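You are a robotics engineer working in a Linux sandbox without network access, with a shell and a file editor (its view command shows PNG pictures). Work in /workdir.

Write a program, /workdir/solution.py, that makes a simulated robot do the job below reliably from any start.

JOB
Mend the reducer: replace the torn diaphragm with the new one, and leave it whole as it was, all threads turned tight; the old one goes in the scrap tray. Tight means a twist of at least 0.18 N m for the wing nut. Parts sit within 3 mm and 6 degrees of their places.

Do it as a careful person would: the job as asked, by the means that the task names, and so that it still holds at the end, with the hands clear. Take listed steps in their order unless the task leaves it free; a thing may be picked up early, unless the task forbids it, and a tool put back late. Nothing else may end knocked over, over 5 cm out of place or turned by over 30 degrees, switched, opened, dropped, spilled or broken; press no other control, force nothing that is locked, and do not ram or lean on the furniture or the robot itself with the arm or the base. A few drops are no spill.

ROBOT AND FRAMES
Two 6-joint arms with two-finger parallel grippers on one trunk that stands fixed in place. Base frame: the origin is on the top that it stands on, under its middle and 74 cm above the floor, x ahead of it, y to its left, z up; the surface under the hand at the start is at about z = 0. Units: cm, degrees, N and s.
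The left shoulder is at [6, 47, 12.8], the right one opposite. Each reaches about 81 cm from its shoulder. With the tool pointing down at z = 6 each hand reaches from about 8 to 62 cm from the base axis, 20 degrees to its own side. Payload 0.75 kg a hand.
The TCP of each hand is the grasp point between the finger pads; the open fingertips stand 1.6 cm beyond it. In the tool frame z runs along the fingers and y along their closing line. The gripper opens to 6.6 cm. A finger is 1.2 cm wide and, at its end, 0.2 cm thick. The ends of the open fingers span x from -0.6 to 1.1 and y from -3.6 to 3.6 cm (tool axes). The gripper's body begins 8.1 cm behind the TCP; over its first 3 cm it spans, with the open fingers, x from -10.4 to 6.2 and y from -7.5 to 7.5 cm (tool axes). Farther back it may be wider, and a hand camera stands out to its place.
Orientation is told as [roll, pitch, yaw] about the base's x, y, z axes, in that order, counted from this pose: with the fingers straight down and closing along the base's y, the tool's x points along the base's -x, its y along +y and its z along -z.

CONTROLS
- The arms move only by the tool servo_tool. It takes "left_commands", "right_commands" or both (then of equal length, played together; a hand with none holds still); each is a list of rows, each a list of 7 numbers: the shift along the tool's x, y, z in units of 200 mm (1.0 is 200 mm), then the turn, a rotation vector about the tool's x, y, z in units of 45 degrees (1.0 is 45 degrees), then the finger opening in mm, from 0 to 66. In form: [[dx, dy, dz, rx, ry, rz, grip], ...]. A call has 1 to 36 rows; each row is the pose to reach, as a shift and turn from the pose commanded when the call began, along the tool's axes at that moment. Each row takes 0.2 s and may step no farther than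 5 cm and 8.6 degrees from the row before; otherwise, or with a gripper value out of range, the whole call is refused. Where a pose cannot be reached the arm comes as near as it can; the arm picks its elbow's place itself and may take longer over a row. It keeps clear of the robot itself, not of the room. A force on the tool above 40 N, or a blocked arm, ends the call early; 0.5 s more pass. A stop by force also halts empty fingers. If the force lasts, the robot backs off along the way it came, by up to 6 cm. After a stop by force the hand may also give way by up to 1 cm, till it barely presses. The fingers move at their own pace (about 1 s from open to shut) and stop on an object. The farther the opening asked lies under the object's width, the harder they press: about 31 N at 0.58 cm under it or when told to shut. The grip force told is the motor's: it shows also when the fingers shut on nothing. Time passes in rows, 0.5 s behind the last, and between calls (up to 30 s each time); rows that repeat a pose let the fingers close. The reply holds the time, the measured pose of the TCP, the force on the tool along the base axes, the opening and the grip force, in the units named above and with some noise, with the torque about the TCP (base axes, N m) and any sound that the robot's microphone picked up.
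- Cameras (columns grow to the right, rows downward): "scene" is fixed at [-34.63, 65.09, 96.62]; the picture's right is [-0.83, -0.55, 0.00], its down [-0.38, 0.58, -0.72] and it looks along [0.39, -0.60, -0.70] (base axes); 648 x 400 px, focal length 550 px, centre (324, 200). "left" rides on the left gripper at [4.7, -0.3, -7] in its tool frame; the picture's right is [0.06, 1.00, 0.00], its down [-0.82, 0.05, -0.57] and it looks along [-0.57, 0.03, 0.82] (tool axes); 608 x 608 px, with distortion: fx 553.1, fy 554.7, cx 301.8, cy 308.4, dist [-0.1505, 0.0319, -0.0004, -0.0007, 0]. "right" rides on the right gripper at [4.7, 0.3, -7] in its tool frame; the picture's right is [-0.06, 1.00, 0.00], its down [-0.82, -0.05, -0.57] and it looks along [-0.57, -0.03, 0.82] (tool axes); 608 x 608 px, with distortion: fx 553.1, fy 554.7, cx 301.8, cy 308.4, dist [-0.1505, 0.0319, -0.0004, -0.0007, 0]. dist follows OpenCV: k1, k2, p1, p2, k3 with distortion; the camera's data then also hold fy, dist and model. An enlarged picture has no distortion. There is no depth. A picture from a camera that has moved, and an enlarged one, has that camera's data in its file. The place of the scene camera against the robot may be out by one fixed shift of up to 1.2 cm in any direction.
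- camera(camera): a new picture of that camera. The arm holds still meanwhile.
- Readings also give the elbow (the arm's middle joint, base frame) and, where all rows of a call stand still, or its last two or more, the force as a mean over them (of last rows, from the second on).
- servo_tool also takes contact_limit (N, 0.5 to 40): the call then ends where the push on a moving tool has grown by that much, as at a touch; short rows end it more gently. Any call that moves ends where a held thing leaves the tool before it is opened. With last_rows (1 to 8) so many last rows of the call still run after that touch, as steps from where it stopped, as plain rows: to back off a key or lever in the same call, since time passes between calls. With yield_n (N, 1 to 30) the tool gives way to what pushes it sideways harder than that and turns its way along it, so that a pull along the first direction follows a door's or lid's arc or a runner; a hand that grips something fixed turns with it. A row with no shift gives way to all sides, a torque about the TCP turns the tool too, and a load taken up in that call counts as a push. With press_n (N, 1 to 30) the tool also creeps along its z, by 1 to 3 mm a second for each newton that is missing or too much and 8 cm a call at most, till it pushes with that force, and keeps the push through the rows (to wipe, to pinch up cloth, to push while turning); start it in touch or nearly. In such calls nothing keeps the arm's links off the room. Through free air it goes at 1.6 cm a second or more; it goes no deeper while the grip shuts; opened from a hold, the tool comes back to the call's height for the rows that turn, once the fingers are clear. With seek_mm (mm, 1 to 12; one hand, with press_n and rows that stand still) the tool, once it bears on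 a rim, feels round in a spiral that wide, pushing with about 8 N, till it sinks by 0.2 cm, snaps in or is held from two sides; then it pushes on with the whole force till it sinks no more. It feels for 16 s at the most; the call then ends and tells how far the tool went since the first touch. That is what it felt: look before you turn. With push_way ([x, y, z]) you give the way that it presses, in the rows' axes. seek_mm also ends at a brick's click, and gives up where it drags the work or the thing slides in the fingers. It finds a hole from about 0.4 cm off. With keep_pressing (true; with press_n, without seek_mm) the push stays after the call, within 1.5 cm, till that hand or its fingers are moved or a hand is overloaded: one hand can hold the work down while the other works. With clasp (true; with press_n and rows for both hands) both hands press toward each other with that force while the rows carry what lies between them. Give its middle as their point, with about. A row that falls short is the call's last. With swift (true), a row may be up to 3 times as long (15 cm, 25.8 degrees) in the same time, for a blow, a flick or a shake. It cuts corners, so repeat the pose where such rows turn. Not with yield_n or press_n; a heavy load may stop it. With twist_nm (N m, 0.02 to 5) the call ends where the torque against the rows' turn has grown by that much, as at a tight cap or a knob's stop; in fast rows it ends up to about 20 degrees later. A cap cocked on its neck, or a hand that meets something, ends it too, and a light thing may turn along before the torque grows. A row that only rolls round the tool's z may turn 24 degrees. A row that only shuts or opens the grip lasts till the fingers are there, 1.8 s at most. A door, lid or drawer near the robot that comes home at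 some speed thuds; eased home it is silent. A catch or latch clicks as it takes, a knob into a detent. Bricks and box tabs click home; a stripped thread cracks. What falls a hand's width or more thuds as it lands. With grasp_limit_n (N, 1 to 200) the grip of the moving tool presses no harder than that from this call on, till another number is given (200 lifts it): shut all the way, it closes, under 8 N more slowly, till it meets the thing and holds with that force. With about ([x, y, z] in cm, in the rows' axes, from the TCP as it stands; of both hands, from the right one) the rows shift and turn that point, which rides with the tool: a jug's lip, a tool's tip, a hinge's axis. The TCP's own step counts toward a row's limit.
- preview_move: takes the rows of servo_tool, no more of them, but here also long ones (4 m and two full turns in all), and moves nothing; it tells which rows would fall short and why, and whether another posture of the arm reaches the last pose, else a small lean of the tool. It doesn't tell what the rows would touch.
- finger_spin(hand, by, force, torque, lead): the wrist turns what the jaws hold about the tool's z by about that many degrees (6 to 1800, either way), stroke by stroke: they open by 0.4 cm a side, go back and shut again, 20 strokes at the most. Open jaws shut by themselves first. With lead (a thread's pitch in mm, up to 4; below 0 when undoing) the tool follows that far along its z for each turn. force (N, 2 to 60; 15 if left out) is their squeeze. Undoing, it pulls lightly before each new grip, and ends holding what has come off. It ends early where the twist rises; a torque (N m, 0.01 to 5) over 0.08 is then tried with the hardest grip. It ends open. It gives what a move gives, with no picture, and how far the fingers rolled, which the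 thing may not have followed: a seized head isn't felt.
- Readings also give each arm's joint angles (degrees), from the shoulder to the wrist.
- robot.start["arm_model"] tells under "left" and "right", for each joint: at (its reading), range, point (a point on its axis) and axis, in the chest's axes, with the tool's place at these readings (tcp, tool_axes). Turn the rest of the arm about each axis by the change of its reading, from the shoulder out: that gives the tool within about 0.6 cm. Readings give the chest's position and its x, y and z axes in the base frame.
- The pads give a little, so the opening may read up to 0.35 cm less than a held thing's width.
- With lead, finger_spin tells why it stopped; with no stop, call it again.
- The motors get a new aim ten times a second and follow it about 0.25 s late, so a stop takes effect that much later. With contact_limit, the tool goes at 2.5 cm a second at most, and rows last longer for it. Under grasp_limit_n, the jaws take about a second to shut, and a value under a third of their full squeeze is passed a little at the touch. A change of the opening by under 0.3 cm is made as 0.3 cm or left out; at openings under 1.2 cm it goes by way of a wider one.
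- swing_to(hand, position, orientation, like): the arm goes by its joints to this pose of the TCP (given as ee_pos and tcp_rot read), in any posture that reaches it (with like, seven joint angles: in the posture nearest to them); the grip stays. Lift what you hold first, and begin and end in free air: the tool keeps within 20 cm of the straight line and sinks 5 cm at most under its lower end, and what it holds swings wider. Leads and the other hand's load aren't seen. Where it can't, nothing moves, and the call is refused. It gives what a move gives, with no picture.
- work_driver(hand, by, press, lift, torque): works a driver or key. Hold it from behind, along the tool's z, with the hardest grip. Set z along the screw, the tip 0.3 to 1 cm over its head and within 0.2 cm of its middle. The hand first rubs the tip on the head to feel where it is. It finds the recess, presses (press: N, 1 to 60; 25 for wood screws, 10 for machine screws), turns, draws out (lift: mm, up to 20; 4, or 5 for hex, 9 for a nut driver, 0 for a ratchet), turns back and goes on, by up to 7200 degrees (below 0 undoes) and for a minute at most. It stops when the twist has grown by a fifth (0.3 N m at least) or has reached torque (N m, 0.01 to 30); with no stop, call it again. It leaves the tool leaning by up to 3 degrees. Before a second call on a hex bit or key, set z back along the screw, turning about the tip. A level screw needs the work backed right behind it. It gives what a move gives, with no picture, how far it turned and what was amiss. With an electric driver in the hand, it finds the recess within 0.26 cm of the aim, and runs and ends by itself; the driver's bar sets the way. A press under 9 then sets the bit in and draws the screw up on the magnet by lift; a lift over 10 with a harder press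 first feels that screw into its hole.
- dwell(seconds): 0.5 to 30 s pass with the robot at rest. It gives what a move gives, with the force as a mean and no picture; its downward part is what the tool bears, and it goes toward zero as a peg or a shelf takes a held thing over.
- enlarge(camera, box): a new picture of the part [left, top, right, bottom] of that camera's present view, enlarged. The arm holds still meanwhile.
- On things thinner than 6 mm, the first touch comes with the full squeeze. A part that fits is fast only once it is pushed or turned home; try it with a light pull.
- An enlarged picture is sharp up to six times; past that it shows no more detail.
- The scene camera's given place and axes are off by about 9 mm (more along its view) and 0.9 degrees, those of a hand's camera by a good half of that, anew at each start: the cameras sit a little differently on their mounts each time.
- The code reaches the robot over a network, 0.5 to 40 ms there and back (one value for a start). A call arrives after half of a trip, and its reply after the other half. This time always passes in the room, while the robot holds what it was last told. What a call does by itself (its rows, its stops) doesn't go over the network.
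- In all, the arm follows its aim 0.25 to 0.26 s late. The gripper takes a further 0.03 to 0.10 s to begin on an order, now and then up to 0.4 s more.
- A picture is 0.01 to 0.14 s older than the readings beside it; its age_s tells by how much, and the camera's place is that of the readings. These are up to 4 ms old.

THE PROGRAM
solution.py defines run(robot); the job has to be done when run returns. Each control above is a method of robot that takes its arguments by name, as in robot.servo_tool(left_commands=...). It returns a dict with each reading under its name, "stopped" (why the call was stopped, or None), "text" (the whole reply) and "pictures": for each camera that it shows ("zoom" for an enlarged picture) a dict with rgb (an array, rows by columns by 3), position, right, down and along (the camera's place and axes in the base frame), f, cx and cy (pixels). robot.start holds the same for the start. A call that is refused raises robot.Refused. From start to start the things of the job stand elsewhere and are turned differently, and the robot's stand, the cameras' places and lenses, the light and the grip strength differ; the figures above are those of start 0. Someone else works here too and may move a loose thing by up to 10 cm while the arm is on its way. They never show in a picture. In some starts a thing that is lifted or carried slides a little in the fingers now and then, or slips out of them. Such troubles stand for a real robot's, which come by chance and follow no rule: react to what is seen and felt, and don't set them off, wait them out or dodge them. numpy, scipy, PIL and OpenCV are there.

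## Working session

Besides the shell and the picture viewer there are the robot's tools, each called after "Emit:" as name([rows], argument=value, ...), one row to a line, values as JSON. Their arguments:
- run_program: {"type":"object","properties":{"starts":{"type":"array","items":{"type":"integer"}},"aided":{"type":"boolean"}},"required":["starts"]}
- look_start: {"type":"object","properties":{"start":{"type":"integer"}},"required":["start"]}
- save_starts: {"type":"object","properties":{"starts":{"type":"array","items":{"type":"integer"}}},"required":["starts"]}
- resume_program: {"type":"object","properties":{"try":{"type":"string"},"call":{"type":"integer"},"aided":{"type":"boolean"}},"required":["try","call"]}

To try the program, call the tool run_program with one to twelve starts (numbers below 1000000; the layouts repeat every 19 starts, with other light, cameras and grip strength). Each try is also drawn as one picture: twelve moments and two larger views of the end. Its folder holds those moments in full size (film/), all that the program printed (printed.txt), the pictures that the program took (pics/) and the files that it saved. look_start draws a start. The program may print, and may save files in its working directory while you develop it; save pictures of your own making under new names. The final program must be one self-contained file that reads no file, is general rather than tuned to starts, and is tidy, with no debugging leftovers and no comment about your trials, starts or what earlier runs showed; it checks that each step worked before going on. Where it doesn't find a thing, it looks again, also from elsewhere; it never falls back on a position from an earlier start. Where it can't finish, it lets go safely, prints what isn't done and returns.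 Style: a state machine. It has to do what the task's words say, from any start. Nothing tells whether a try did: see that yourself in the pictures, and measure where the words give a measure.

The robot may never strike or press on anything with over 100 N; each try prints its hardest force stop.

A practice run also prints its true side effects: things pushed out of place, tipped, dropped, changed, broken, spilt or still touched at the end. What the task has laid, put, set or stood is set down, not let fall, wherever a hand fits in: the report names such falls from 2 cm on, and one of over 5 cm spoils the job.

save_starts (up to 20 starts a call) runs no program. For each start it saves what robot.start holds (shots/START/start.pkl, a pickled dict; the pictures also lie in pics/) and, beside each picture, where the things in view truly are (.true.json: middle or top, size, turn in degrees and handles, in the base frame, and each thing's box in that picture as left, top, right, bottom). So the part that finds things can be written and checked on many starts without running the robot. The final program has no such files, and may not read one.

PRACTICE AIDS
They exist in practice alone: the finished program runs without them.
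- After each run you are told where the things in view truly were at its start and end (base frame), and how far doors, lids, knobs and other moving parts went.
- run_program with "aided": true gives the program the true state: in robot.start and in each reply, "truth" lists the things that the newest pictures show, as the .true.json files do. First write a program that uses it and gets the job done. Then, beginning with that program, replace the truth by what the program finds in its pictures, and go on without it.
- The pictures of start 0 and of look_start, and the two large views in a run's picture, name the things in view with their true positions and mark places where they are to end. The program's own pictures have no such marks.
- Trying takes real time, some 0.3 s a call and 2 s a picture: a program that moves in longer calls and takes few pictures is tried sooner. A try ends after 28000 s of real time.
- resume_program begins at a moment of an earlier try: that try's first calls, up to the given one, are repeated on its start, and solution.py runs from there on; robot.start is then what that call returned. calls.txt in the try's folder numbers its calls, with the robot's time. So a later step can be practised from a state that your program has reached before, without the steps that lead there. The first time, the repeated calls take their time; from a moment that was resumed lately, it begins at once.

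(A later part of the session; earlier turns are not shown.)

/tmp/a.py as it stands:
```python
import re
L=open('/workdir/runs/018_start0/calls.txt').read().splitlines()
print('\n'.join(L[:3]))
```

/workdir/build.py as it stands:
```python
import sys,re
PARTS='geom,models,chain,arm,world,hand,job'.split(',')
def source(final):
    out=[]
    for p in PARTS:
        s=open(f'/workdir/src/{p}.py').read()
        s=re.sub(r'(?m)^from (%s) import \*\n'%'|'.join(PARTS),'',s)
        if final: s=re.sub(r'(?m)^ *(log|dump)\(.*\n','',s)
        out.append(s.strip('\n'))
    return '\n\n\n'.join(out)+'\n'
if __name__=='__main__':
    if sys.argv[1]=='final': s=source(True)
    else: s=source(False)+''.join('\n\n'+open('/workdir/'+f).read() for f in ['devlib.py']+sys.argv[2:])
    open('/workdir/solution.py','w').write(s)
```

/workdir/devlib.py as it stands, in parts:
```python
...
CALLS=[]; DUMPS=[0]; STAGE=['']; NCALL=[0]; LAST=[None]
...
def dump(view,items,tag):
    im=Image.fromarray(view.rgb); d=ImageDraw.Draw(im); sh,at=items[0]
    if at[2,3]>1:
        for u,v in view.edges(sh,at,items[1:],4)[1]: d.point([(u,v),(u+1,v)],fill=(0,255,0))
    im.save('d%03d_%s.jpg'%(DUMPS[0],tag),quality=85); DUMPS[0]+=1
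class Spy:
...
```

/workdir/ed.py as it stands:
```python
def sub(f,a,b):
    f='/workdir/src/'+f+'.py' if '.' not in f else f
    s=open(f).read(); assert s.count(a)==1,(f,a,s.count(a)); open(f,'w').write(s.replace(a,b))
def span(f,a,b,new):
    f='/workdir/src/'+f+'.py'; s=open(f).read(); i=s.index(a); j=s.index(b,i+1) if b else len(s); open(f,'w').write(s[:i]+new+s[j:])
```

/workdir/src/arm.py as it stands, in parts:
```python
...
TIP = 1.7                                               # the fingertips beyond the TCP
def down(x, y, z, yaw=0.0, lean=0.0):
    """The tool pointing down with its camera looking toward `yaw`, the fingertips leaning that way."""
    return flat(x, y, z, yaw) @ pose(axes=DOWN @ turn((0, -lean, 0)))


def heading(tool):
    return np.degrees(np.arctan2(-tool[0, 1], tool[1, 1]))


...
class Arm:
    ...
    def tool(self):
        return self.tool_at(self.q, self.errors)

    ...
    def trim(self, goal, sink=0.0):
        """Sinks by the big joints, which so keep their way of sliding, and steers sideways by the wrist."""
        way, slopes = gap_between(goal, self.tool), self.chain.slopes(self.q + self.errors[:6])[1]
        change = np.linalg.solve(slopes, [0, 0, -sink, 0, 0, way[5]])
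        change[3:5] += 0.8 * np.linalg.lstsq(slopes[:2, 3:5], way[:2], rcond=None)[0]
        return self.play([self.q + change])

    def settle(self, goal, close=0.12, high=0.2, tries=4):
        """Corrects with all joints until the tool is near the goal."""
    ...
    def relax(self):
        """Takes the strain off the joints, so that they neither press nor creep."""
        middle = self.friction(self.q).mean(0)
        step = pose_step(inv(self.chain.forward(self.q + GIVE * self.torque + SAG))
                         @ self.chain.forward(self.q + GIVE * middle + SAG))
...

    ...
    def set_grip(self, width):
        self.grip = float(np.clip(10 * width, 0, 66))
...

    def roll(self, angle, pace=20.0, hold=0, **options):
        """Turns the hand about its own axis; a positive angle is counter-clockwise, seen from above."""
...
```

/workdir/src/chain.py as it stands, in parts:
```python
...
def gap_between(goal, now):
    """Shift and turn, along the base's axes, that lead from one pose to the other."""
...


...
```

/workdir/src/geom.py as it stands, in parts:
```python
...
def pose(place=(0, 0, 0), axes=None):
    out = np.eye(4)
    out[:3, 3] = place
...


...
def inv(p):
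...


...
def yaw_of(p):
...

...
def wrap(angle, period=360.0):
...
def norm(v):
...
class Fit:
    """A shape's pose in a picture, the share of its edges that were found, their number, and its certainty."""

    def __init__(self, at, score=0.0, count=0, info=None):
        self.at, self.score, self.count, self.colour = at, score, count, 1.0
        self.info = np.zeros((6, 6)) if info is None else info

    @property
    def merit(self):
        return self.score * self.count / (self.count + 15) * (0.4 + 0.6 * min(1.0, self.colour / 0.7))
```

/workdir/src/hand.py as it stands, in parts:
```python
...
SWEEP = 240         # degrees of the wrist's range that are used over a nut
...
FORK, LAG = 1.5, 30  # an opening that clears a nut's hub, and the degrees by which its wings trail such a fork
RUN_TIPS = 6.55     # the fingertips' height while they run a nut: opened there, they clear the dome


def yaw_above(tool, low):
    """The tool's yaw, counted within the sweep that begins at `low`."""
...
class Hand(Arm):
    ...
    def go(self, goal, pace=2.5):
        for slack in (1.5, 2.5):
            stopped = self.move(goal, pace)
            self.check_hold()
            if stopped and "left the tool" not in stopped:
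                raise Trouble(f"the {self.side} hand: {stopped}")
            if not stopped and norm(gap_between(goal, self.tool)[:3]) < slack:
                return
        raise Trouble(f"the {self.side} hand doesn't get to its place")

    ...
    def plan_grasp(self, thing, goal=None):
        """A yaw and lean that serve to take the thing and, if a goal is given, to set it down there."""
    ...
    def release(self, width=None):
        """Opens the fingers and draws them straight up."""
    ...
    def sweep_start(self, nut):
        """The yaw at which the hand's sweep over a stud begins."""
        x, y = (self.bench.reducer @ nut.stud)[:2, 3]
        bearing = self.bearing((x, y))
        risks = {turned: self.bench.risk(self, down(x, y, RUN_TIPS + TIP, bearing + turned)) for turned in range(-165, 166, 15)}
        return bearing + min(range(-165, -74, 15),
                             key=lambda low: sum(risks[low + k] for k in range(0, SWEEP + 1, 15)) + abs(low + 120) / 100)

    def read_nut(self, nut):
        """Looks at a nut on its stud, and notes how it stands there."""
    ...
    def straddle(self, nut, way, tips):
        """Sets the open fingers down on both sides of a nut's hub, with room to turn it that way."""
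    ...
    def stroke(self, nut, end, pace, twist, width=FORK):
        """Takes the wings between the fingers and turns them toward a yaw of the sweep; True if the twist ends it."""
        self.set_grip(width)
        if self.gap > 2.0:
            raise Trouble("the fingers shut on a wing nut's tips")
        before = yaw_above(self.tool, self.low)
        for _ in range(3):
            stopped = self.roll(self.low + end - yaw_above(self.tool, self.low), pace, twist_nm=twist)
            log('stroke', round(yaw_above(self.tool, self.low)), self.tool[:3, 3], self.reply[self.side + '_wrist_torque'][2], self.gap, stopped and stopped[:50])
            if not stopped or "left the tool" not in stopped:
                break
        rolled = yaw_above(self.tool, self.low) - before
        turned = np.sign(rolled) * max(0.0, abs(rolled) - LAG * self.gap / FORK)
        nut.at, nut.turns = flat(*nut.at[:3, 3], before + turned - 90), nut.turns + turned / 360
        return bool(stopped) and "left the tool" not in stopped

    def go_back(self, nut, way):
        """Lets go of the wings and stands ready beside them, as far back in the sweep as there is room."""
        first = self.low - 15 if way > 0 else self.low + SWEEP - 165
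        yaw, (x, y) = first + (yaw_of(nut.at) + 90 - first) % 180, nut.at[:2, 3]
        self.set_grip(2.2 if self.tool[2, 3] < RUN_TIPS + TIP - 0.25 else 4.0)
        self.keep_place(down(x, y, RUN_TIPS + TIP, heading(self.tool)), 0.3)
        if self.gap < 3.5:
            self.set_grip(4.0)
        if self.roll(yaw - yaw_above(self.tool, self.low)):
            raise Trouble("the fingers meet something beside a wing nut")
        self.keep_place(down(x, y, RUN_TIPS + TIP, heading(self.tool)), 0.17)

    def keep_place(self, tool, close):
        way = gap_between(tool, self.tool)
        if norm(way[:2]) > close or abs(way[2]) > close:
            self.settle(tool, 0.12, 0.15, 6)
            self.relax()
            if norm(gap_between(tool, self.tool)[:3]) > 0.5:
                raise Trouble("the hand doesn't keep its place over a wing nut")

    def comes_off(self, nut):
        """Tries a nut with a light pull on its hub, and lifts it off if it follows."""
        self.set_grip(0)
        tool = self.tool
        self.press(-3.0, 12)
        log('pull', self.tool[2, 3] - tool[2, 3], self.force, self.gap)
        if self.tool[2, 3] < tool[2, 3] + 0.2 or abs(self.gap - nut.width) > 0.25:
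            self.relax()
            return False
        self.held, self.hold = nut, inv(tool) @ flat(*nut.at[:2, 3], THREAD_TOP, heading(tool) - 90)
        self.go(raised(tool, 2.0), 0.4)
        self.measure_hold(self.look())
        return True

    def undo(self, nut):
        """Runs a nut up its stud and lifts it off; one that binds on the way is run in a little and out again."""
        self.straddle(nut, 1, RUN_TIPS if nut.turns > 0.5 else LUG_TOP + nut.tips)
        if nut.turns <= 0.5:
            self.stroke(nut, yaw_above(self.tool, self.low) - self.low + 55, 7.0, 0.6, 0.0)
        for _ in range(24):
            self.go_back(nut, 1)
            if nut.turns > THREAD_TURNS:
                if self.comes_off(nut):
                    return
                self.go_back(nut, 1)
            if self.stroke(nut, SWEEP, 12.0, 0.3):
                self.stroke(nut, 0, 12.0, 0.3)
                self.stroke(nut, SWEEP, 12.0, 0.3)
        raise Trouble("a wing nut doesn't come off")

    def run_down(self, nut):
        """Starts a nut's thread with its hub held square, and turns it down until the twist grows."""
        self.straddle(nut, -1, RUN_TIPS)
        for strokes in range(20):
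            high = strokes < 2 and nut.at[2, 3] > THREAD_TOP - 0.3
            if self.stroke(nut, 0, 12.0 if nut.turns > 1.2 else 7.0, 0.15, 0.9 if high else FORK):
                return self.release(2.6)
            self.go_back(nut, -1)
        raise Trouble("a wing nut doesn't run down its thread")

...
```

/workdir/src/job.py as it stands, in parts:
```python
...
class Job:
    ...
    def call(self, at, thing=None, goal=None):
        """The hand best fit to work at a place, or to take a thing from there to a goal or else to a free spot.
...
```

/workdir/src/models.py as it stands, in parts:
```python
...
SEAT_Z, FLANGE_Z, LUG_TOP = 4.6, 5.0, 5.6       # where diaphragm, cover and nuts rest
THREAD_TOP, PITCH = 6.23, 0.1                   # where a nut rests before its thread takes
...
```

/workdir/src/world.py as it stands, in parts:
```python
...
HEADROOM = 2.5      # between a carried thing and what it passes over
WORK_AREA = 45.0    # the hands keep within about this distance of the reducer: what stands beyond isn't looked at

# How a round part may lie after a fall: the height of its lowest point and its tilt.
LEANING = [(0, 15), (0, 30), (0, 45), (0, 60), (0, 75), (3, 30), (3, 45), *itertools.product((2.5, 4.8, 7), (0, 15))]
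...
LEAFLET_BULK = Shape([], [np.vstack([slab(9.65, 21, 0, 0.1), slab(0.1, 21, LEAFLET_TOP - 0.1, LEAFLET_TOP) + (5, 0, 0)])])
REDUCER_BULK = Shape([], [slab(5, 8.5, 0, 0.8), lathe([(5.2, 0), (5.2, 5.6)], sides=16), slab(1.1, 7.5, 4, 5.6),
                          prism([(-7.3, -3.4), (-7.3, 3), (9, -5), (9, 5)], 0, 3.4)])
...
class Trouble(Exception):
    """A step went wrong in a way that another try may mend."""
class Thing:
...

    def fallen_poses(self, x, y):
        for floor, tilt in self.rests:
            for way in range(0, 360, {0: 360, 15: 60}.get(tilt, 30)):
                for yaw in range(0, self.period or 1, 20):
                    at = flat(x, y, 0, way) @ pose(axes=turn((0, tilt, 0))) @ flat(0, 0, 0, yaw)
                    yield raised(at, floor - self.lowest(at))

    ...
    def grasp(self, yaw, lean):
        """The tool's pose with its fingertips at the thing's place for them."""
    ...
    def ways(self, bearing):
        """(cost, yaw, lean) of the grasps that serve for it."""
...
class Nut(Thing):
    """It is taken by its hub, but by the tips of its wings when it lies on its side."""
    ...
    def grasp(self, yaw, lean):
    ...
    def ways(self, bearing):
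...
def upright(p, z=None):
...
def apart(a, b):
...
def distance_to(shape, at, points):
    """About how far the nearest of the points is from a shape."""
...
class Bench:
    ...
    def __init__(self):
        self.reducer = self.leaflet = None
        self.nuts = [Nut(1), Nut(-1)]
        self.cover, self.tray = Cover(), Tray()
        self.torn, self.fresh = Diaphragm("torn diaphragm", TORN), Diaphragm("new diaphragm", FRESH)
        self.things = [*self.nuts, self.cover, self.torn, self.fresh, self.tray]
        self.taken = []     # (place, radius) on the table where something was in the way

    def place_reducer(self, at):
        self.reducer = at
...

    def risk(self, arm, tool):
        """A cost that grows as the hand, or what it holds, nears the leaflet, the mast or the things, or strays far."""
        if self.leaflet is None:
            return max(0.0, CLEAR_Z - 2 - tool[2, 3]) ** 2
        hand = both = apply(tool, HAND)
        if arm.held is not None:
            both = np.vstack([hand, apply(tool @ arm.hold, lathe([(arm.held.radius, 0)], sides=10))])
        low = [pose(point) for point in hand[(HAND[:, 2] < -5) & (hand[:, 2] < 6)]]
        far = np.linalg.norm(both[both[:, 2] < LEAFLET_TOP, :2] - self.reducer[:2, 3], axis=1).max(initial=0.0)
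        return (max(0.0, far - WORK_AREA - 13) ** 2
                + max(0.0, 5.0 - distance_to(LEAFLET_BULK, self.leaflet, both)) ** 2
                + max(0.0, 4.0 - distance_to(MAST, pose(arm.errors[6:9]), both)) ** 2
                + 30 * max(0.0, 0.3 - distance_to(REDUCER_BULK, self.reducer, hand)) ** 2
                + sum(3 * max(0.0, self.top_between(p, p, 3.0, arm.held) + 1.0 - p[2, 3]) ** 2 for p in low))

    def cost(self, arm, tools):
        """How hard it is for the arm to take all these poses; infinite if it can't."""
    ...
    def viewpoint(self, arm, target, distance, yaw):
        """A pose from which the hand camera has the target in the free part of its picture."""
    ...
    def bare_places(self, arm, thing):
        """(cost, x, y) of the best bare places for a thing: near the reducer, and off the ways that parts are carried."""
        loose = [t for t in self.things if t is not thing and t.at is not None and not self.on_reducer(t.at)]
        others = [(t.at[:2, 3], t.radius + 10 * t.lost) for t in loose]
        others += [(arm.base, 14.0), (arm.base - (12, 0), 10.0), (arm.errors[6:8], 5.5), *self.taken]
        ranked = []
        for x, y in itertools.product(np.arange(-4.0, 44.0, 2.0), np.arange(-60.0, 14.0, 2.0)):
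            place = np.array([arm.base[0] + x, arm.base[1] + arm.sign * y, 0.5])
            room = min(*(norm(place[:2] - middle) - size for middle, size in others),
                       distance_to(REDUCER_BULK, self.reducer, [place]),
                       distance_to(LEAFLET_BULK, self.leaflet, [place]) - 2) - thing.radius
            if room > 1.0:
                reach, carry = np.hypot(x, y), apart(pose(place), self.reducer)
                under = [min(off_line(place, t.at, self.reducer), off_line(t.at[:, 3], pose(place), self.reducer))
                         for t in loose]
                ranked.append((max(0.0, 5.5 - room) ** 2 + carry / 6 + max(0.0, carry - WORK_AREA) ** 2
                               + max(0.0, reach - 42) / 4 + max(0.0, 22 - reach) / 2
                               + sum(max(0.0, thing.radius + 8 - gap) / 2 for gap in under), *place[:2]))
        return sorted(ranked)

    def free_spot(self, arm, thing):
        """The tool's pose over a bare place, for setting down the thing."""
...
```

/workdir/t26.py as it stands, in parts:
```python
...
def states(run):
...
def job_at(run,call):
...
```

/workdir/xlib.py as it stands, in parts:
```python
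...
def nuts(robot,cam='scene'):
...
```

```bash
cd /workdir && cat > e9.py <<'EOF'
def restore(robot,RUN,CALL):
    d='/workdir/runs/'+RUN
    old=pickle.load(open(d+'/calls.pkl','rb'))[1]
    spy=Spy(robot); spy.start={**old,**robot.start}
    S=[]; f=open(d+'/states.pkl','rb')
    try:
        while True: S.append(pickle.load(f))
    except EOFError: pass
    s=[s for s in S if s['call']==CALL][-1]
    job=Job(spy); b=job.bench
    b.reducer,b.leaflet,b.taken=s['reducer'],s['leaflet'],s['taken']
    for t,v in zip(b.things,s['things']): vars(t).update(v)
    for h,v in zip(job.hands,s['hands']):
        ff=v.pop('ff'); held=v.pop('held'); vars(h).update(v); h.held=None if held is None else b.things[held]
        h.finger_fit=Fit(ff['at'],ff['score'],ff['count'],ff['info'])
    return job,spy
def save(spy): pickle.dump((CALLS,{k:v for k,v in spy.start.items() if k!='pictures'}),open('calls.pkl','wb'))
EOF
cat > tmp/p3.py <<'EOF'
def run(robot):
    job,spy=restore(robot,'051_start298',489); b=job.bench; nut=b.nuts[0]; h=job.call(nut.at)
    h.straddle(nut,1,RUN_TIPS); x,y=nut.at[:2,3]
    print('nut',nut.at[:3,3],yaw_of(nut.at),'reducer',b.reducer[:3,3],yaw_of(b.reducer),'low',h.low)
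    for width in (4.0,3.7):
      for yaw in (0,-180,-30,-150):
        h.set_grip(4.0); h.keep_place(down(x,y,RUN_TIPS+TIP+0.2,heading(h.tool)),0.15)
        h.roll(yaw-yaw_above(h.tool,h.low)); h.set_grip(width)
        h.settle(down(x,y,RUN_TIPS+TIP,heading(h.tool)),0.08,0.2,6)
        out=[]
        goal=down(x,y,5.3+TIP,heading(h.tool))
        for k in range(14):
            h.trim(goal,0.1); out.append('%.2f/%.0f'%(h.tool[2,3]-TIP,h.force[2]))
            if h.force[2]>9: break
        print(width,yaw,h.tool[:2,3]-(x,y),*out)
    h.release(4.0); save(spy)
EOF
python3 build.py dev e9.py tmp/p3.py
```

```text
(no output)
```

Emit:
resume_program(try="051_start298", call=489)

```text
start 298: the program ran to its end; ended at 1091 s after 165 calls; force stops 0; side effects: none; picture: runs/061_start298/film.png
truly, at the start (base frame, cm): new diaphragm middle [27.4, 20.2, 1.1], turned -111.0 degrees; reducer cover middle [14.5, 14.0, 7.1], turned -90.0 degrees; wing nut middle [14.5, 20.6, 6.5], turned -90.0 degrees; wing nut middle [14.5, 7.4, 6.5], turned -90.0 degrees; scrap top [14.5, -17.0, 0.4], turned -90.0 degrees; leaflet middle [46.0, 5.6, 13.3], turned -94.0 degrees; scrap tray middle [14.5, -17.0, 1.4], turned -90.0 degrees
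truly, at the end (base frame, cm): reducer cover middle [14.5, 13.9, 7.1], turned -90.0 degrees; wing nut middle [14.5, 20.6, 6.5], turned 15.0 degrees; wing nut middle [21.6, 31.1, 0.9], turned -37.0 degrees; torn diaphragm middle [14.3, -16.8, 1.5], turned -112.0 degrees; scrap top [14.5, -16.9, 0.4], turned -90.0 degrees; leaflet middle [46.0, 5.6, 13.3], turned -94.0 degrees; scrap tray middle [14.5, -16.9, 1.4], turned -90.0 degrees
nut [13.45 21.19  5.61] 104.75590243074464 reducer [13.39 14.57  0.  ] -0.5164135157250623 low -191.11693279632198
4.0 0 [0.03 0.01] 6.18/4 6.14/5 6.05/3 5.93/3 5.90/3 5.75/4 5.68/4 5.61/10
4.0 -180 [-0.02 -0.04] 6.46/3 6.29/4 6.06/3 6.03/3 5.94/5 5.83/4 5.72/3 5.68/3 5.60/9 5.60/11
4.0 -30 [-0.06  0.1 ] 6.62/4 6.53/4 6.48/4 6.33/4 6.13/2 6.03/3 5.94/5 5.76/1 5.61/9
4.0 -150 [ 0.04 -0.05] 6.44/3 6.29/5 6.16/4 6.02/4 5.90/4 5.85/4 5.74/2 5.64/4 5.61/3 5.60/9 5.61/14
3.7 0 [ 0.05 -0.03] 6.71/3 6.59/2 6.43/4 6.40/4 6.29/3 6.19/3 6.03/3 6.01/4 5.87/4 5.73/4 5.61/6 5.61/6 5.61/8 5.61/18
3.7 -180 [ 0.02 -0.05] 6.34/3 6.30/3 6.20/4 6.06/4 5.98/4 5.90/3 5.81/4 5.67/4 5.60/9 5.59/10
3.7 -30 [0.05 0.01] 6.28/4 6.17/2 6.11/4 6.04/2 5.92/4 5.84/4 5.69/3 5.63/7 5.63/9
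3.7 -150 [ 0.05 -0.07] 6.47/3 6.32/2 6.09/3 6.05/4 5.84/3 5.70/2 5.68/2 5.66/3 5.63/8 5.62/14
```

```bash
cd /workdir && cat > tmp/ed9.py <<'EOF'
import sys; sys.path.insert(0,'/workdir')
from ed import *
# wall, bumps
sub('world',"""WORK_AREA = 45.0    # the hands keep within about this distance of the reducer: what stands beyond isn't looked at
""","""WORK_AREA = 45.0    # the hands keep within about this distance of the reducer: what stands beyond isn't looked at
BENCH_DEPTH = 45.0  # from the reducer, which is bolted down, to the wall behind the bench
""")
sub('world',"""        self.taken = []     # (place, radius) on the table where something was in the way
""","""        self.taken = []     # (place, radius) on the table where something was in the way
        self.bumps = []     # poses on the way to which a hand has met something
""")
sub('world',"""    def risk(self, arm, tool):
        \"\"\"A cost that grows as the hand, or what it holds, nears the leaflet, the mast or the things, or strays far.\"\"\"
""","""    def wall_gap(self, points):
        return self.reducer[0, 3] + BENCH_DEPTH - np.max(points, axis=0)[0]

    def risk(self, arm, tool):
        \"\"\"A cost that grows as the hand, or what it holds, nears anything on or round the bench, or strays far.\"\"\"
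""")
sub('world',"""        return (max(0.0, far - WORK_AREA - 13) ** 2
""","""        bumped = any(apart(tool, bump) < 5 and abs(wrap(heading(tool) - heading(bump))) < 35 for bump in self.bumps)
        return (20 * bumped + max(0.0, far - WORK_AREA - 13) ** 2 + 2 * max(0.0, 4.0 - self.wall_gap(both)) ** 2
""")
sub('world',"""        \"\"\"(cost, x, y) of the best bare places for a thing: near the reducer, and off the ways that parts are carried.\"\"\"
""","""        \"\"\"(cost, x, y) of bare places for a thing: best near the reducer, far from the wall and off the carrying ways.\"\"\"
""")
sub('world',"""                               + max(0.0, reach - 42) / 4 + max(0.0, 22 - reach) / 2
""","""                               + (max(0.0, reach - 42) / 2 + max(0.0, 22 - reach) + max(0.0, 24 - self.wall_gap([place]))) / 2
""")
sub('world',"""    def fallen_poses(self, x, y):
        for (floor, tilt), way in""","""    @property
    def run_tips(self):
        \"\"\"The fingertips' height while they run it: beside its hub, yet where they clear the dome when they open.\"\"\"
        return np.clip(LUG_TOP + PITCH * self.turns + 0.45, 6.15, 6.55)

    def fallen_poses(self, x, y):
        for (floor, tilt), way in""")
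sub('hand',"""RUN_TIPS = 6.55     # the fingertips' height while they run a nut: opened there, they clear the dome
""","")
sub('hand',"""            if stopped and "left the tool" not in stopped:
                raise Trouble(f"the {self.side} hand: {stopped}")
""","""            if stopped and "left the tool" not in stopped:
                if self.bench.reducer is not None and apart(goal, self.bench.reducer) > 10:
                    self.bench.bumps.append(goal)
                raise Trouble(f"the {self.side} hand: {stopped}")
""")
sub('hand',"""down(x, y, RUN_TIPS + TIP, bearing + turned))""","""down(x, y, THREAD_TOP + TIP, bearing + turned))""")
sub('hand',"""        return bool(stopped) and "left the tool" not in stopped

""","""        if stopped and "torque" not in stopped:
            raise Trouble(f"the {self.side} hand, at a wing nut: {stopped}")
        return bool(stopped)

""")
span('hand',"    def go_back(self","    def comes_off",'''    def go_back(self, nut, way):
        """Lets go of the wings and stands ready beside them, as far back in the sweep as there is room."""
        first = self.low - 15 if way > 0 else self.low + SWEEP - 165
        yaw = first + (yaw_of(nut.at) + 90 - first) % 180
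        self.set_grip(4.0)
        self.keep_place(nut, 0.3)
        if self.roll(yaw - yaw_above(self.tool, self.low)):
            raise Trouble("the fingers meet something beside a wing nut")
        self.keep_place(nut, 0.17)

    def keep_place(self, nut, close):
        tool = down(*nut.at[:2, 3], nut.run_tips + TIP, heading(self.tool))
        way = gap_between(tool, self.tool)
        if norm(way[:2]) > close or abs(way[2]) > close:
            self.settle(tool, 0.12, 0.15, 6)
            self.relax()
            if norm(gap_between(tool, self.tool)[:3]) > 0.5:
                raise Trouble("the hand doesn't keep its place over a wing nut")

''')
sub('hand',"""        self.straddle(nut, 1, RUN_TIPS if nut.turns > 0.5 else LUG_TOP + nut.tips)
        if nut.turns <= 0.5:
            self.stroke(nut, yaw_above(self.tool, self.low) - self.low + 55, 7.0, 0.6, 0.0)
""","""        self.straddle(nut, 1, nut.run_tips if nut.turns > 0.5 else LUG_TOP + nut.tips)
        if nut.turns <= 0.5:
            self.stroke(nut, yaw_above(self.tool, self.low) - self.low + 55, 7.0, 0.6, 0.0)
            self.set_grip(2.2)
            self.keep_place(nut, 0.17)
""")
sub('hand',"self.straddle(nut, -1, RUN_TIPS)","self.straddle(nut, -1, nut.run_tips)")
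EOF
python3 tmp/ed9.py && grep -n RUN_TIPS src/*.py; cat > tmp/p4.py <<'EOF'
def run(robot):
    job,spy=restore(robot,RUN,CALL); b=job.bench; nut=[n for n in b.nuts if n.stage=='down'][-1]; h=job.call(nut.at)
    if OLD: Nut.run_tips=property(lambda self:6.6)
    try:
      for cycle in range(CYCLES):
        try:
            nut.turns=0.2
            h.straddle(nut,1,LUG_TOP+nut.tips)
            h.stroke(nut,yaw_above(h.tool,h.low)-h.low+55,7.0,0.6,0.0); h.set_grip(2.2); h.keep_place(nut,0.17)
            while nut.turns<2.2+0.1*(cycle%5):
                h.go_back(nut,1); h.stroke(nut,SWEEP,12.0,0.3)
            for k in range(12):
                h.go_back(nut,-1)
                if h.stroke(nut,0,12.0 if nut.turns>1.2 else 7.0,0.15): break
            p=h.tool[:3,3]; h.release(2.6); h.read_nut(nut); print(cycle,'turns %.2f'%nut.turns,p,nut.at[2,3],NCALL[0])
        except Trouble as t:
            print(cycle,'TROUBLE',t,nut.turns,h.tool[:3,3],NCALL[0]); h.release(min(h.gap+1,6.6)); h.run_down(nut)
    finally: save(spy)
EOF
echo "RUN,CALL,OLD,CYCLES='051_start298',489,True,25" > tmp/a.py; python3 build.py dev e9.py tmp/a.py tmp/p4.py
```

```text
(no output)
```

Emit:
resume_program(try="051_start298", call=489)

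```text
start 298: the program ran to its end; ended at 4291 s after 1652 calls; force stops 0; side effects: none; picture: runs/062_start298/film.png
truly, at the start (base frame, cm): new diaphragm middle [27.4, 20.2, 1.1], turned -111.0 degrees; reducer cover middle [14.5, 14.0, 7.1], turned -90.0 degrees; wing nut middle [14.5, 20.6, 6.5], turned -90.0 degrees; wing nut middle [14.5, 7.4, 6.5], turned -90.0 degrees; scrap top [14.5, -17.0, 0.4], turned -90.0 degrees; leaflet middle [46.0, 5.6, 13.3], turned -94.0 degrees; scrap tray middle [14.5, -17.0, 1.4], turned -90.0 degrees
truly, at the end (base frame, cm): reducer cover middle [14.4, 14.0, 7.1], turned -90.0 degrees; wing nut middle [14.5, 20.6, 6.5], turned 14.0 degrees; wing nut middle [21.6, 31.1, 0.9], turned -37.0 degrees; torn diaphragm middle [14.3, -16.8, 1.5], turned -112.0 degrees; scrap top [14.5, -16.9, 0.4], turned -90.0 degrees; leaflet middle [46.0, 5.6, 13.3], turned -94.0 degrees; scrap tray middle [14.5, -16.9, 1.4], turned -90.0 degrees
0 turns 0.16 [13.41 20.89  8.41] 5.802587358394964 62
1 turns 0.16 [13.42 20.97  8.34] 5.779402120788371 126
2 turns 0.16 [13.44 20.95  8.43] 5.76060442108513 191
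3 turns 0.17 [13.56 21.    8.45] 5.8326727399853215 257
4 turns 0.16 [13.51 20.97  8.36] 5.752266042295912 323
5 turns 0.19 [13.44 20.98  8.35] 5.80247340933038 381
6 turns 0.17 [13.52 20.98  8.31] 5.788625342639422 453
7 turns 0.13 [13.5  20.95  8.33] 5.742803437662682 522
8 turns 0.18 [13.57 20.97  8.48] 5.767264057679969 592
9 turns 0.18 [13.54 20.98  8.43] 5.753237896316564 662
10 turns 0.18 [13.54 21.01  8.31] 5.754568294336635 721
11 turns 0.17 [13.51 20.99  8.41] 5.753528093503465 786
12 turns 0.16 [13.44 20.97  8.41] 5.814677795155044 852
13 turns 0.16 [13.35 20.89  8.29] 5.743707971513552 919
14 turns 0.14 [13.43 20.87  8.46] 5.74566706919139 990
15 turns 0.15 [13.42 20.7   8.49] 5.784507194307385 1055
16 turns 0.15 [13.52 20.99  8.38] 5.769439758493064 1124
17 turns 0.17 [13.38 20.89  8.35] 5.73694176325334 1191
18 turns 0.17 [13.54 21.01  8.24] 5.793539785954897 1257
19 turns 0.16 [13.5  20.97  8.42] 5.747427944970926 1327
20 turns 0.16 [13.45 20.93  8.23] 5.772899904055894 1384
21 turns 0.18 [13.49 20.96  8.45] 5.756709557761241 1449
22 turns 0.17 [13.51 20.97  8.25] 5.58374311336951 1518
23 turns 0.20 [13.48 20.97  8.27] 5.763301406869693 1585
24 turns 0.18 [13.44 20.94  8.32] 5.808726505736918 1652
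```

```bash
cd /workdir && python3 t33.py 062 | head -12; echo "RUN,CALL,OLD,CYCLES='051_start298',606,True,25" > tmp/a.py; python3 build.py dev e9.py tmp/a.py tmp/p4.py
```

```text
(no output)
```

Emit:
resume_program(try="051_start298", call=606)

```text
start 298: the program ran to its end; ended at 4521 s after 1719 calls; force stops 0; side effects: none; picture: runs/063_start298/film.png
truly, at the start (base frame, cm): new diaphragm middle [27.4, 20.2, 1.1], turned -111.0 degrees; reducer cover middle [14.5, 14.0, 7.1], turned -90.0 degrees; wing nut middle [14.5, 20.6, 6.5], turned -90.0 degrees; wing nut middle [14.5, 7.4, 6.5], turned -90.0 degrees; scrap top [14.5, -17.0, 0.4], turned -90.0 degrees; leaflet middle [46.0, 5.6, 13.3], turned -94.0 degrees; scrap tray middle [14.5, -17.0, 1.4], turned -90.0 degrees
truly, at the end (base frame, cm): reducer cover middle [14.5, 13.9, 7.1], turned -90.0 degrees; wing nut middle [14.5, 20.6, 6.5], turned 15.0 degrees; wing nut middle [14.5, 7.4, 6.5], turned -34.0 degrees; torn diaphragm middle [14.3, -16.8, 1.5], turned -112.0 degrees; scrap top [14.5, -16.9, 0.4], turned -90.0 degrees; scrap tray middle [14.5, -16.9, 1.4], turned -90.0 degrees; leaflet middle [46.0, 5.6, 13.3], turned -94.0 degrees
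0 turns 0.15 [13.11  7.8   8.36] 5.769412940369125 74
1 turns -0.09 [11.29  7.63  8.52] 6.100003223817551 136
2 turns 0.13 [13.17  7.76  8.37] 5.7735833100596095 208
3 turns 0.19 [13.25  7.77  8.46] 5.782280551209635 284
4 turns 0.19 [13.28  7.8   8.25] 5.617462714967401 354
5 turns 0.17 [13.1   7.85  8.36] 5.7647114234958 425
6 turns 0.17 [13.16  7.83  8.38] 5.62300362403171 492
7 turns 0.07 [12.62  7.52  8.51] 5.801080709312255 556
8 turns 0.17 [13.19  7.78  8.34] 5.77584763735992 637
9 turns 0.18 [13.1   7.84  8.46] 5.623969796144679 717
10 turns 0.18 [13.2   7.84  8.52] 5.608969963735191 780
11 turns 0.13 [13.21  7.75  8.44] 5.768139305985602 845
12 turns -0.09 [11.17  7.68  8.59] 5.703725167763496 916
13 turns 0.18 [13.11  7.87  8.4 ] 5.608133541096354 990
14 turns 0.17 [13.21  7.76  8.44] 5.754953198439316 1060
15 turns 0.18 [13.    7.78  8.52] 5.625126030526694 1119
16 turns 0.17 [13.17  7.84  8.37] 5.76825687322073 1183
17 turns 0.16 [13.26  7.77  8.32] 5.607005496475511 1251
18 turns 0.16 [13.32  7.7   8.43] 5.751217636433717 1320
19 turns 0.20 [13.2   7.83  8.33] 5.757414132546132 1389
20 turns 0.17 [13.04  7.79  8.38] 5.6392615498453225 1455
21 turns 0.14 [12.95  7.82  8.43] 5.629565912217404 1513
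22 turns 0.18 [13.19  7.84  8.43] 5.779035602306832 1578
23 turns 0.19 [13.17  7.8   8.39] 5.752083601333675 1655
24 turns 0.16 [13.    7.78  8.45] 5.62033020536441 1719
```

```bash
cd /workdir && echo "RUN,CALL,OLD,CYCLES='051_start298',606,False,25" > tmp/a.py; python3 build.py dev e9.py tmp/a.py tmp/p4.py
```

```text
(no output)
```

Emit:
resume_program(try="051_start298", call=606)

```text
start 298: the program ran to its end; ended at 4432 s after 1672 calls; force stops 0; side effects: none; picture: runs/064_start298/film.png
truly, at the start (base frame, cm): new diaphragm middle [27.4, 20.2, 1.1], turned -111.0 degrees; reducer cover middle [14.5, 14.0, 7.1], turned -90.0 degrees; wing nut middle [14.5, 20.6, 6.5], turned -90.0 degrees; wing nut middle [14.5, 7.4, 6.5], turned -90.0 degrees; scrap top [14.5, -17.0, 0.4], turned -90.0 degrees; leaflet middle [46.0, 5.6, 13.3], turned -94.0 degrees; scrap tray middle [14.5, -17.0, 1.4], turned -90.0 degrees
truly, at the end (base frame, cm): reducer cover middle [14.5, 13.9, 7.1], turned -90.0 degrees; wing nut middle [14.5, 20.6, 6.5], turned 15.0 degrees; wing nut middle [14.5, 7.4, 6.5], turned -31.0 degrees; torn diaphragm middle [14.3, -16.8, 1.5], turned -112.0 degrees; scrap top [14.5, -16.9, 0.4], turned -90.0 degrees; scrap tray middle [14.5, -16.9, 1.4], turned -90.0 degrees; leaflet middle [46.0, 5.6, 13.3], turned -94.0 degrees
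0 turns 0.18 [13.38  7.83  8.01] 5.618725725456096 62
1 turns 0.18 [13.28  7.86  7.94] 5.629911339802587 118
2 turns 0.18 [13.34  7.83  7.91] 5.636830038317768 193
3 turns 0.18 [13.3   7.84  7.94] 5.7638312315676545 266
4 turns 0.21 [13.34  7.93  7.92] 5.814230372285146 336
5 turns 0.18 [13.3  7.8  8. ] 5.768834527499418 399
6 turns 0.18 [13.39  7.78  7.95] 5.61095000407648 466
7 turns 0.18 [13.4   7.76  7.91] 5.617820745652339 536
8 turns 0.17 [13.37  7.77  8.05] 5.764073579592295 601
9 turns 0.19 [13.38  7.81  7.95] 5.604864892219662 667
10 turns 0.18 [13.22  7.91  7.96] 5.624553057611956 724
11 turns 0.17 [13.26  7.9   7.97] 5.629491975052911 786
12 turns 0.17 [13.3   7.84  7.94] 5.7424286214270985 855
13 turns 0.19 [13.28  7.85  7.89] 5.759447590469892 931
14 turns 0.18 [13.36  7.77  8.01] 5.764023477940821 998
15 turns 0.18 [13.27  7.86  8.01] 5.765597131648065 1054
16 turns 0.18 [13.28  7.83  7.99] 5.76635679912238 1113
17 turns 0.20 [13.29  7.83  7.89] 5.619938351647647 1194
18 turns 0.20 [13.37  7.83  7.94] 5.755101391860399 1261
19 turns 0.18 [13.27  7.85  7.98] 5.74974603199126 1335
20 turns 0.22 [13.32  7.98  7.94] 5.779672104868156 1391
21 turns 0.17 [13.22  7.88  7.96] 5.748455727886076 1460
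22 turns 0.18 [13.26  7.83  7.99] 5.620286851955262 1534
23 turns 0.18 [13.24  7.9   7.95] 5.742646035746268 1601
24 turns 0.18 [13.2   7.94  7.81] 5.813016148793381 1672
```

```bash
cd /workdir && cat > t36.py <<'EOF'
from t26 import *
for run in sorted(glob.glob('runs/049*')+glob.glob('runs/051*')+glob.glob('runs/045*')):
    run=os.path.basename(run); S=[s for s in states(run) if s['state']=='LIFT_COVER']
    if not S: continue
    job=job_at(run,S[0]['call']); b=job.bench; out=[]
    for h in job.hands:
        try:
            t=b.free_spot(h,b.cover); out.append(h.side[0]+'(%.0f %.0f wall %.0f carry %.0f c%.1f)'%(*t[:2,3],b.wall_gap([t[:3,3]]),apart(t,b.reducer),b.cost(h,[t])))
        except Trouble: out.append('none')
    after=[s for s in states(run) if s['state']=='SCRAP_TORN'][0]
    print(run[-3:],int(run[-3:])%19,b.reducer[:2,3],*out,'was',after['things'][2]['at'][:2,3],'nuts',[n.at[:2,3].round().tolist() for n in b.nuts],flush=True)
EOF
python3 t36.py
```

```text
264 17 [13.1  5. ] l(29 49 wall 29 carry 47 c0.0) r(36 -23 wall 22 carry 36 c0.0) was [ 40.2 -20.6] nuts [[18.0, 21.0], [22.0, -11.0]]
265 18 [19.6  8.9] l(41 43 wall 24 carry 41 c0.0) r(43 -29 wall 22 carry 45 c0.0) was [49.1 43.3] nuts [[5.0, 15.0], [25.0, 29.0]]
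266 0 [14.   2.2] l(34 33 wall 25 carry 37 c0.0) r(34 -39 wall 25 carry 45 c0.0) was [46.2 33.2] nuts [[2.0, 13.0], [24.0, -15.0]]
267 1 [14.7  3.7] l(36 41 wall 24 carry 42 c0.0) r(34 -37 wall 25 carry 45 c0.0) was [37.8 40.5] nuts [[2.0, 15.0], [24.0, -13.0]]
268 2 [19.3  9.1] l(40 47 wall 24 carry 43 c0.0) r(42 -27 wall 23 carry 42 c0.0) was [45.9 44.8] nuts [[24.0, 25.0], [4.0, 15.0]]
269 3 [19.5  3.2] l(31 26 wall 33 carry 26 c0.0) r(38 -40 wall 27 carry 47 c0.0) was [31.4 26. ] nuts [[7.0, 14.0], [10.0, -14.0]]
270 4 [24.4  6.7] l(43 43 wall 26 carry 41 c0.0) r(1 -21 wall 69 carry 37 c0.0) was [43.1 42.6] nuts [[9.0, 7.0], [25.0, 23.0]]
271 5 [24.7 -6.3] l(43 31 wall 27 carry 41 c0.0) r(46 -43 wall 23 carry 43 c0.0) was [ 46.3 -43.4] nuts [[13.0, 9.0], [10.0, -11.0]]
272 6 [15.8  7.8] l(31 54 wall 29 carry 49 c0.2) r(38 -17 wall 23 carry 33 c0.0) was [31.6 53.9] nuts [[4.0, 18.0], [6.0, 26.0]]
273 7 [13.   4.5] l(34 45 wall 24 carry 46 c0.0) r(37 -26 wall 21 carry 39 c0.0) was [33.7 45.4] nuts [[-0.0, 15.0], [23.0, -12.0]]
274 8 [20.9 -4.7] l(2 17 wall 64 carry 29 c0.0) r(43 -41 wall 23 carry 42 c0.0) was [ 42.9 -40.6] nuts [[14.0, 11.0], [9.0, -17.0]]
275 9 [16.8  4. ] l(38 31 wall 24 carry 34 c0.0) r(35 -39 wall 27 carry 46 c0.0) was [41.9 30.9] nuts [[18.0, 21.0], [7.0, -13.0]]
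276 10 [24.1  5.4] l(38 48 wall 31 carry 45 c0.0) r(46 -32 wall 23 carry 43 c0.0) was [37.7 48.5] nuts [[26.0, 22.0], [12.0, -8.0]]
277 11 [15.8  4.9] l(1 23 wall 59 carry 23 c0.0) r(39 -30 wall 22 carry 42 c0.0) was [ 1.4 23.1] nuts [[13.0, 21.0], [27.0, -10.0]]
278 12 [14.3 13.4] l(33 49 wall 26 carry 40 c0.0) r(26 -33 wall 33 carry 48 c0.0) was [46.8 40.7] nuts [[1.0, 23.0], [29.0, 35.0]]
279 13 [14.  12.9] l(33 44 wall 26 carry 36 c0.0) r(35 -29 wall 24 carry 46 c0.0) was [33.  43.7] nuts [[1.0, 24.0], [21.0, 30.0]]
280 14 [16.1  5. ] l(32 48 wall 29 carry 46 c0.0) r(39 -24 wall 23 carry 36 c0.0) was [ 38.4 -23.7] nuts [[4.0, 16.0], [3.0, -14.0]]
281 15 [29.4  9.4] l(42 53 wall 32 carry 45 c0.0) r(7 -19 wall 68 carry 36 c0.0) was [42.1 53. ] nuts [[14.0, 7.0], [30.0, 25.0]]
282 16 [14.2  4.7] l(30 37 wall 29 carry 36 c0.0) r(35 -34 wall 25 carry 44 c0.0) was [30.  37.1] nuts [[2.0, 15.0], [3.0, -14.0]]
283 17 [14.5  5.8] l(31 50 wall 28 carry 47 c0.0) r(37 -22 wall 23 carry 35 c0.0) was [ 40.9 -21.6] nuts [[19.0, 22.0], [25.0, -10.0]]
284 18 [19.5  9.5] l(40 44 wall 24 carry 40 c0.0) r(42 -29 wall 23 carry 45 c0.0) was [48.1 43.6] nuts [[4.0, 16.0], [26.0, 26.0]]
285 0 [13.8  7.1] l(34 36 wall 25 carry 35 c0.0) r(34 -34 wall 25 carry 45 c0.0) was [45.6 38.1] nuts [[2.0, 18.0], [24.0, -10.0]]
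286 1 [12.3  6.1] l(33 43 wall 24 carry 42 c0.0) r(34 -33 wall 23 carry 45 c0.0) was [34.9 43. ] nuts [[-1.0, 17.0], [24.0, -7.0]]
291 6 [13.6  8.5] l(30 53 wall 29 carry 47 c0.0) r(35 -16 wall 23 carry 33 c0.0) was [29.7 52.7] nuts [[2.0, 19.0], [4.0, 27.0]]
294 9 [18.3  5.5] l(39 30 wall 24 carry 32 c0.0) r(34 -39 wall 29 carry 48 c0.0) was [43.2 30.4] nuts [[19.0, 22.0], [9.0, -11.0]]
296 11 [13.1  3.4] l(-1 22 wall 59 carry 23 c0.0) r(36 -34 wall 22 carry 44 c0.0) was [-1.1 21.6] nuts [[11.0, 20.0], [24.0, -12.0]]
298 13 [13.4 14.6] l(33 43 wall 26 carry 35 c0.0) r(31 -29 wall 27 carry 47 c0.0) was [32.8 43.4] nuts [[1.0, 25.0], [21.0, 31.0]]
```

```bash
cd /workdir && cat > t37.py <<'EOF'
from t26 import *
from multiprocessing import Pool
def one(run):
    run=os.path.basename(run); S=[s for s in states(run) if s['state']=='LIFT_COVER']
    job=job_at(run,S[0]['call']); b=job.bench; c=b.cover
    for h in job.hands: h.park=lambda *a,**k: None
    h=job.call(c.at,c); yaw,lean=h.plan_grasp(c); h.held=c; h.hold=inv(c.grasp(yaw,lean))@c.at
    t=b.free_spot(h,c); at=upright(t@h.hold,0.0); h.held=None
    b.torn.at=upright(b.tray.at,0.4); b.fresh.at=b.reducer@b.fresh.seat
    out=[]
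    for a in range(0,360,30):
        c.at=pose((10*np.cos(np.radians(a)),10*np.sin(np.radians(a)),0))@at
        if distance_to(LEAFLET_BULK,b.leaflet,[c.at[:3,3]+(0,0,.5)])<5.2 or norm(c.at[:2,3]-h.base)<16 or distance_to(REDUCER_BULK,b.reducer,[c.at[:3,3]+(0,0,.5)])<5.2: out.append('   -   '); continue
        try:
            goal=b.reducer@c.seat; g=job.call(c.at,c,goal); yaw,lean=g.plan_grasp(c,goal); t=c.grasp(yaw,lean)
            v=b.viewpoint(g,c.at[:3,3],c.distance,yaw); v2=b.viewpoint(g,c.at[:3,3],34,yaw)
            out.append('%s%3.0f/%-3.0f'%(g.side[0],b.risk(g,t),max(b.risk(g,v),b.risk(g,v2))))
        except Trouble: out.append(' NONE  ')
    return '%s %2d (%3.0f %3.0f) '%(run[-3:],int(run[-3:])%19,*at[:2,3])+' '.join(out)
with Pool(4) as p:
    for s in p.imap(one,sorted(glob.glob('runs/049*')+glob.glob('runs/045*'))[:19]+glob.glob('runs/051*')): print(s,flush=True)
EOF
nproc; timeout 560 python3 t37.py
```

```text
2multiprocessing.pool.RemoteTraceback: 
"""
Traceback (most recent call last):
  File "/workdir/t37.py", line 5, in one
    job=job_at(run,S[0]['call']); b=job.bench; c=b.cover
                   ~^^^
IndexError: list index out of range
"""

The above exception was the direct cause of the following exception:

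Traceback (most recent call last):
  File "/workdir/t37.py", line 21, in <module>
    for s in p.imap(one,sorted(glob.glob('runs/049*')+glob.glob('runs/045*'))[:19]+glob.glob('runs/051*')): print(s,flush=True)
             ~~~~~~^^^^^^^^^^^^^^^^^^^^^^^^^^^^^^^^^^^^^^^^^^^^^^^^^^^^^^^^^^^^^^^^^^^^^^^^^^^^^^^^^^^^^^^
IndexError: list index out of range
```

```bash
cd /workdir && sed -i "s/^    job=job_at(run,S\[0\]\['call'\])/    if not S: return run\n    job=job_at(run,S[0]['call'])/; s/Pool(4)/Pool(2)/; s/sorted(glob.glob('runs\/049\*')+glob.glob('runs\/045\*'))\[:19\]/sorted(glob.glob('runs\/049*')+glob.glob('runs\/045*'))[1:20]/" t37.py && OMP_NUM_THREADS=1 timeout 560 python3 t37.py
```

```text
264 17 ( 36 -23) r  8/0   r  1/0   r 20/0   r 18/1   r  3/0   r  0/0   r  0/0   r  0/0   r  0/0   r  0/0   r  0/0   r  1/0  
265 18 ( 41  43) l  2/0   l  0/0   l  0/0   l  0/0   l  0/0   l  0/0   l  0/0   l  0/0   l 11/1   l 45/0   l 35/0   l  6/0  
266  0 ( 34  33) l  0/0   l  0/0   l  0/0   l  0/0   l  0/0   l  0/0   l  0/0   l  0/0   l  0/0   l 16/2   l 23/0   l  6/0  
267  1 ( 36  41) l  1/0   l  2/0   l  6/0   l  2/0   l  0/0   l  0/0   l  0/0   l  0/0   l 15/0   l 46/1   l 35/0   l  3/0  
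268  2 ( 40  47) l  0/0   l  3/0   l  9/0   l  4/0   l  0/0   l  0/0   l  0/0   l  0/0   l  0/0   l  0/0   l  7/0   l  0/0  
269  3 ( 31  26) l  3/0   l  0/0   l  0/0   l  0/0   l  0/0   l  0/0   l  0/0   l  0/0   l  0/0   l  0/0   l  0/0   l  7/0  
270  4 ( 43  43) l  0/0   l  0/0   l  0/0   l  0/0   l  0/0   l  0/0   l  0/0   l  0/0   l  0/0   l  5/0   l 13/0   l  0/0  
271  5 ( 46 -43) r  3/0   r  0/0   r 10/0   r  0/0   r  0/0   r  0/0   r  0/0   r  0/0   r  0/0   r  3/0   r  9/0   r  4/0  
272  6 ( 31  54) l  6/1   l 38/0   l 69/0   l 67/0   l 34/0   l  3/0   l  0/0      -       -       -       -    l 30/0  
273  7 ( 37 -26) r 19/0   r 17/0   r 46/2   r 26/1   r  4/1   r  1/0   r  0/0   r  0/0   r  0/0   r  0/0   r  0/0   r  0/1  
274  8 (  2  17) l  0/0   l  0/0   l  0/0   l  0/0   l  0/0   l  0/0   l  0/0   l  0/0   l 23/0   l 30/0   l  0/0   l  0/0  
275  9 ( 38  31) l  1/0   l  0/0   l  0/0   l  0/0   l  0/0   l  0/0   l  0/0   l  2/0   l 24/1      -    l 48/0   l 10/0  
276 10 ( 38  48) l  0/0   l  9/0   l 25/2   l 23/0   l  5/0   l  0/0   l  0/0   l  0/0   l  2/0   l  7/0   l 21/0   l  7/0  
277 11 (  1  23) l  0/0   l  0/0      -       -    l  0/0   l  0/0   l  0/0   l  0/0   l  9/0   l 13/0      -       -   
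278 12 ( 33  49) l  0/0   l  0/0   l  0/0   l  0/0   l  0/0   l  0/0   l  0/0   l  0/0   l  0/0   l  0/0   l  0/0   l  0/0  
279 13 ( 33  44) l  0/0   l  0/0   l  0/0   l  0/0   l  0/0   l  0/0   l  0/0   l  0/0   l  0/0   l  0/0   l  3/0   l  2/0  
280 14 ( 39 -24) r  6/0   r  2/0   r 27/0   r 34/2   r 13/1   r  0/0   r  0/0   r  0/0   r  0/0   r  0/0   r  0/0   r  0/0  
281 15 ( 42  53) l  0/0   l 13/0   l 27/0   l 26/3   l  8/0   l  0/0   l  0/0   l  0/0   l  0/0   l  7/0   l 27/0   l  6/0  
282 16 ( 30  37) l  0/0   l  0/0   l  0/0   l  0/0   l  0/0   l  0/0   l  0/0   l  0/0   l  0/0      -    l 17/0   l  6/0  
298 13 ( 33  43) l  0/0   l  0/0   l  0/0   l  0/0   l  0/0   l  0/0   l  0/0   l  0/0   l  0/0   l  0/0   l  3/0   l  1/0  
296 11 ( -1  22) l  0/0   l  0/0      -       -    l  0/0   l  0/0   l  0/0   l  0/0   l  9/0   l 13/0      -       -   
291  6 ( 30  53) l  9/4   l 18/0   l 34/0   l 29/1   l  8/2   l  0/0      -       -       -       -       -    l 23/3  
294  9 ( 39  30) l  0/0   l  0/0   l  0/0   l  0/0   l  0/0   l  0/0   l  0/0   l  1/0   l 22/0      -    l 46/0   l  9/0  
```

```bash
cd /workdir && python3 build.py dev
```

```text
(no output)
```

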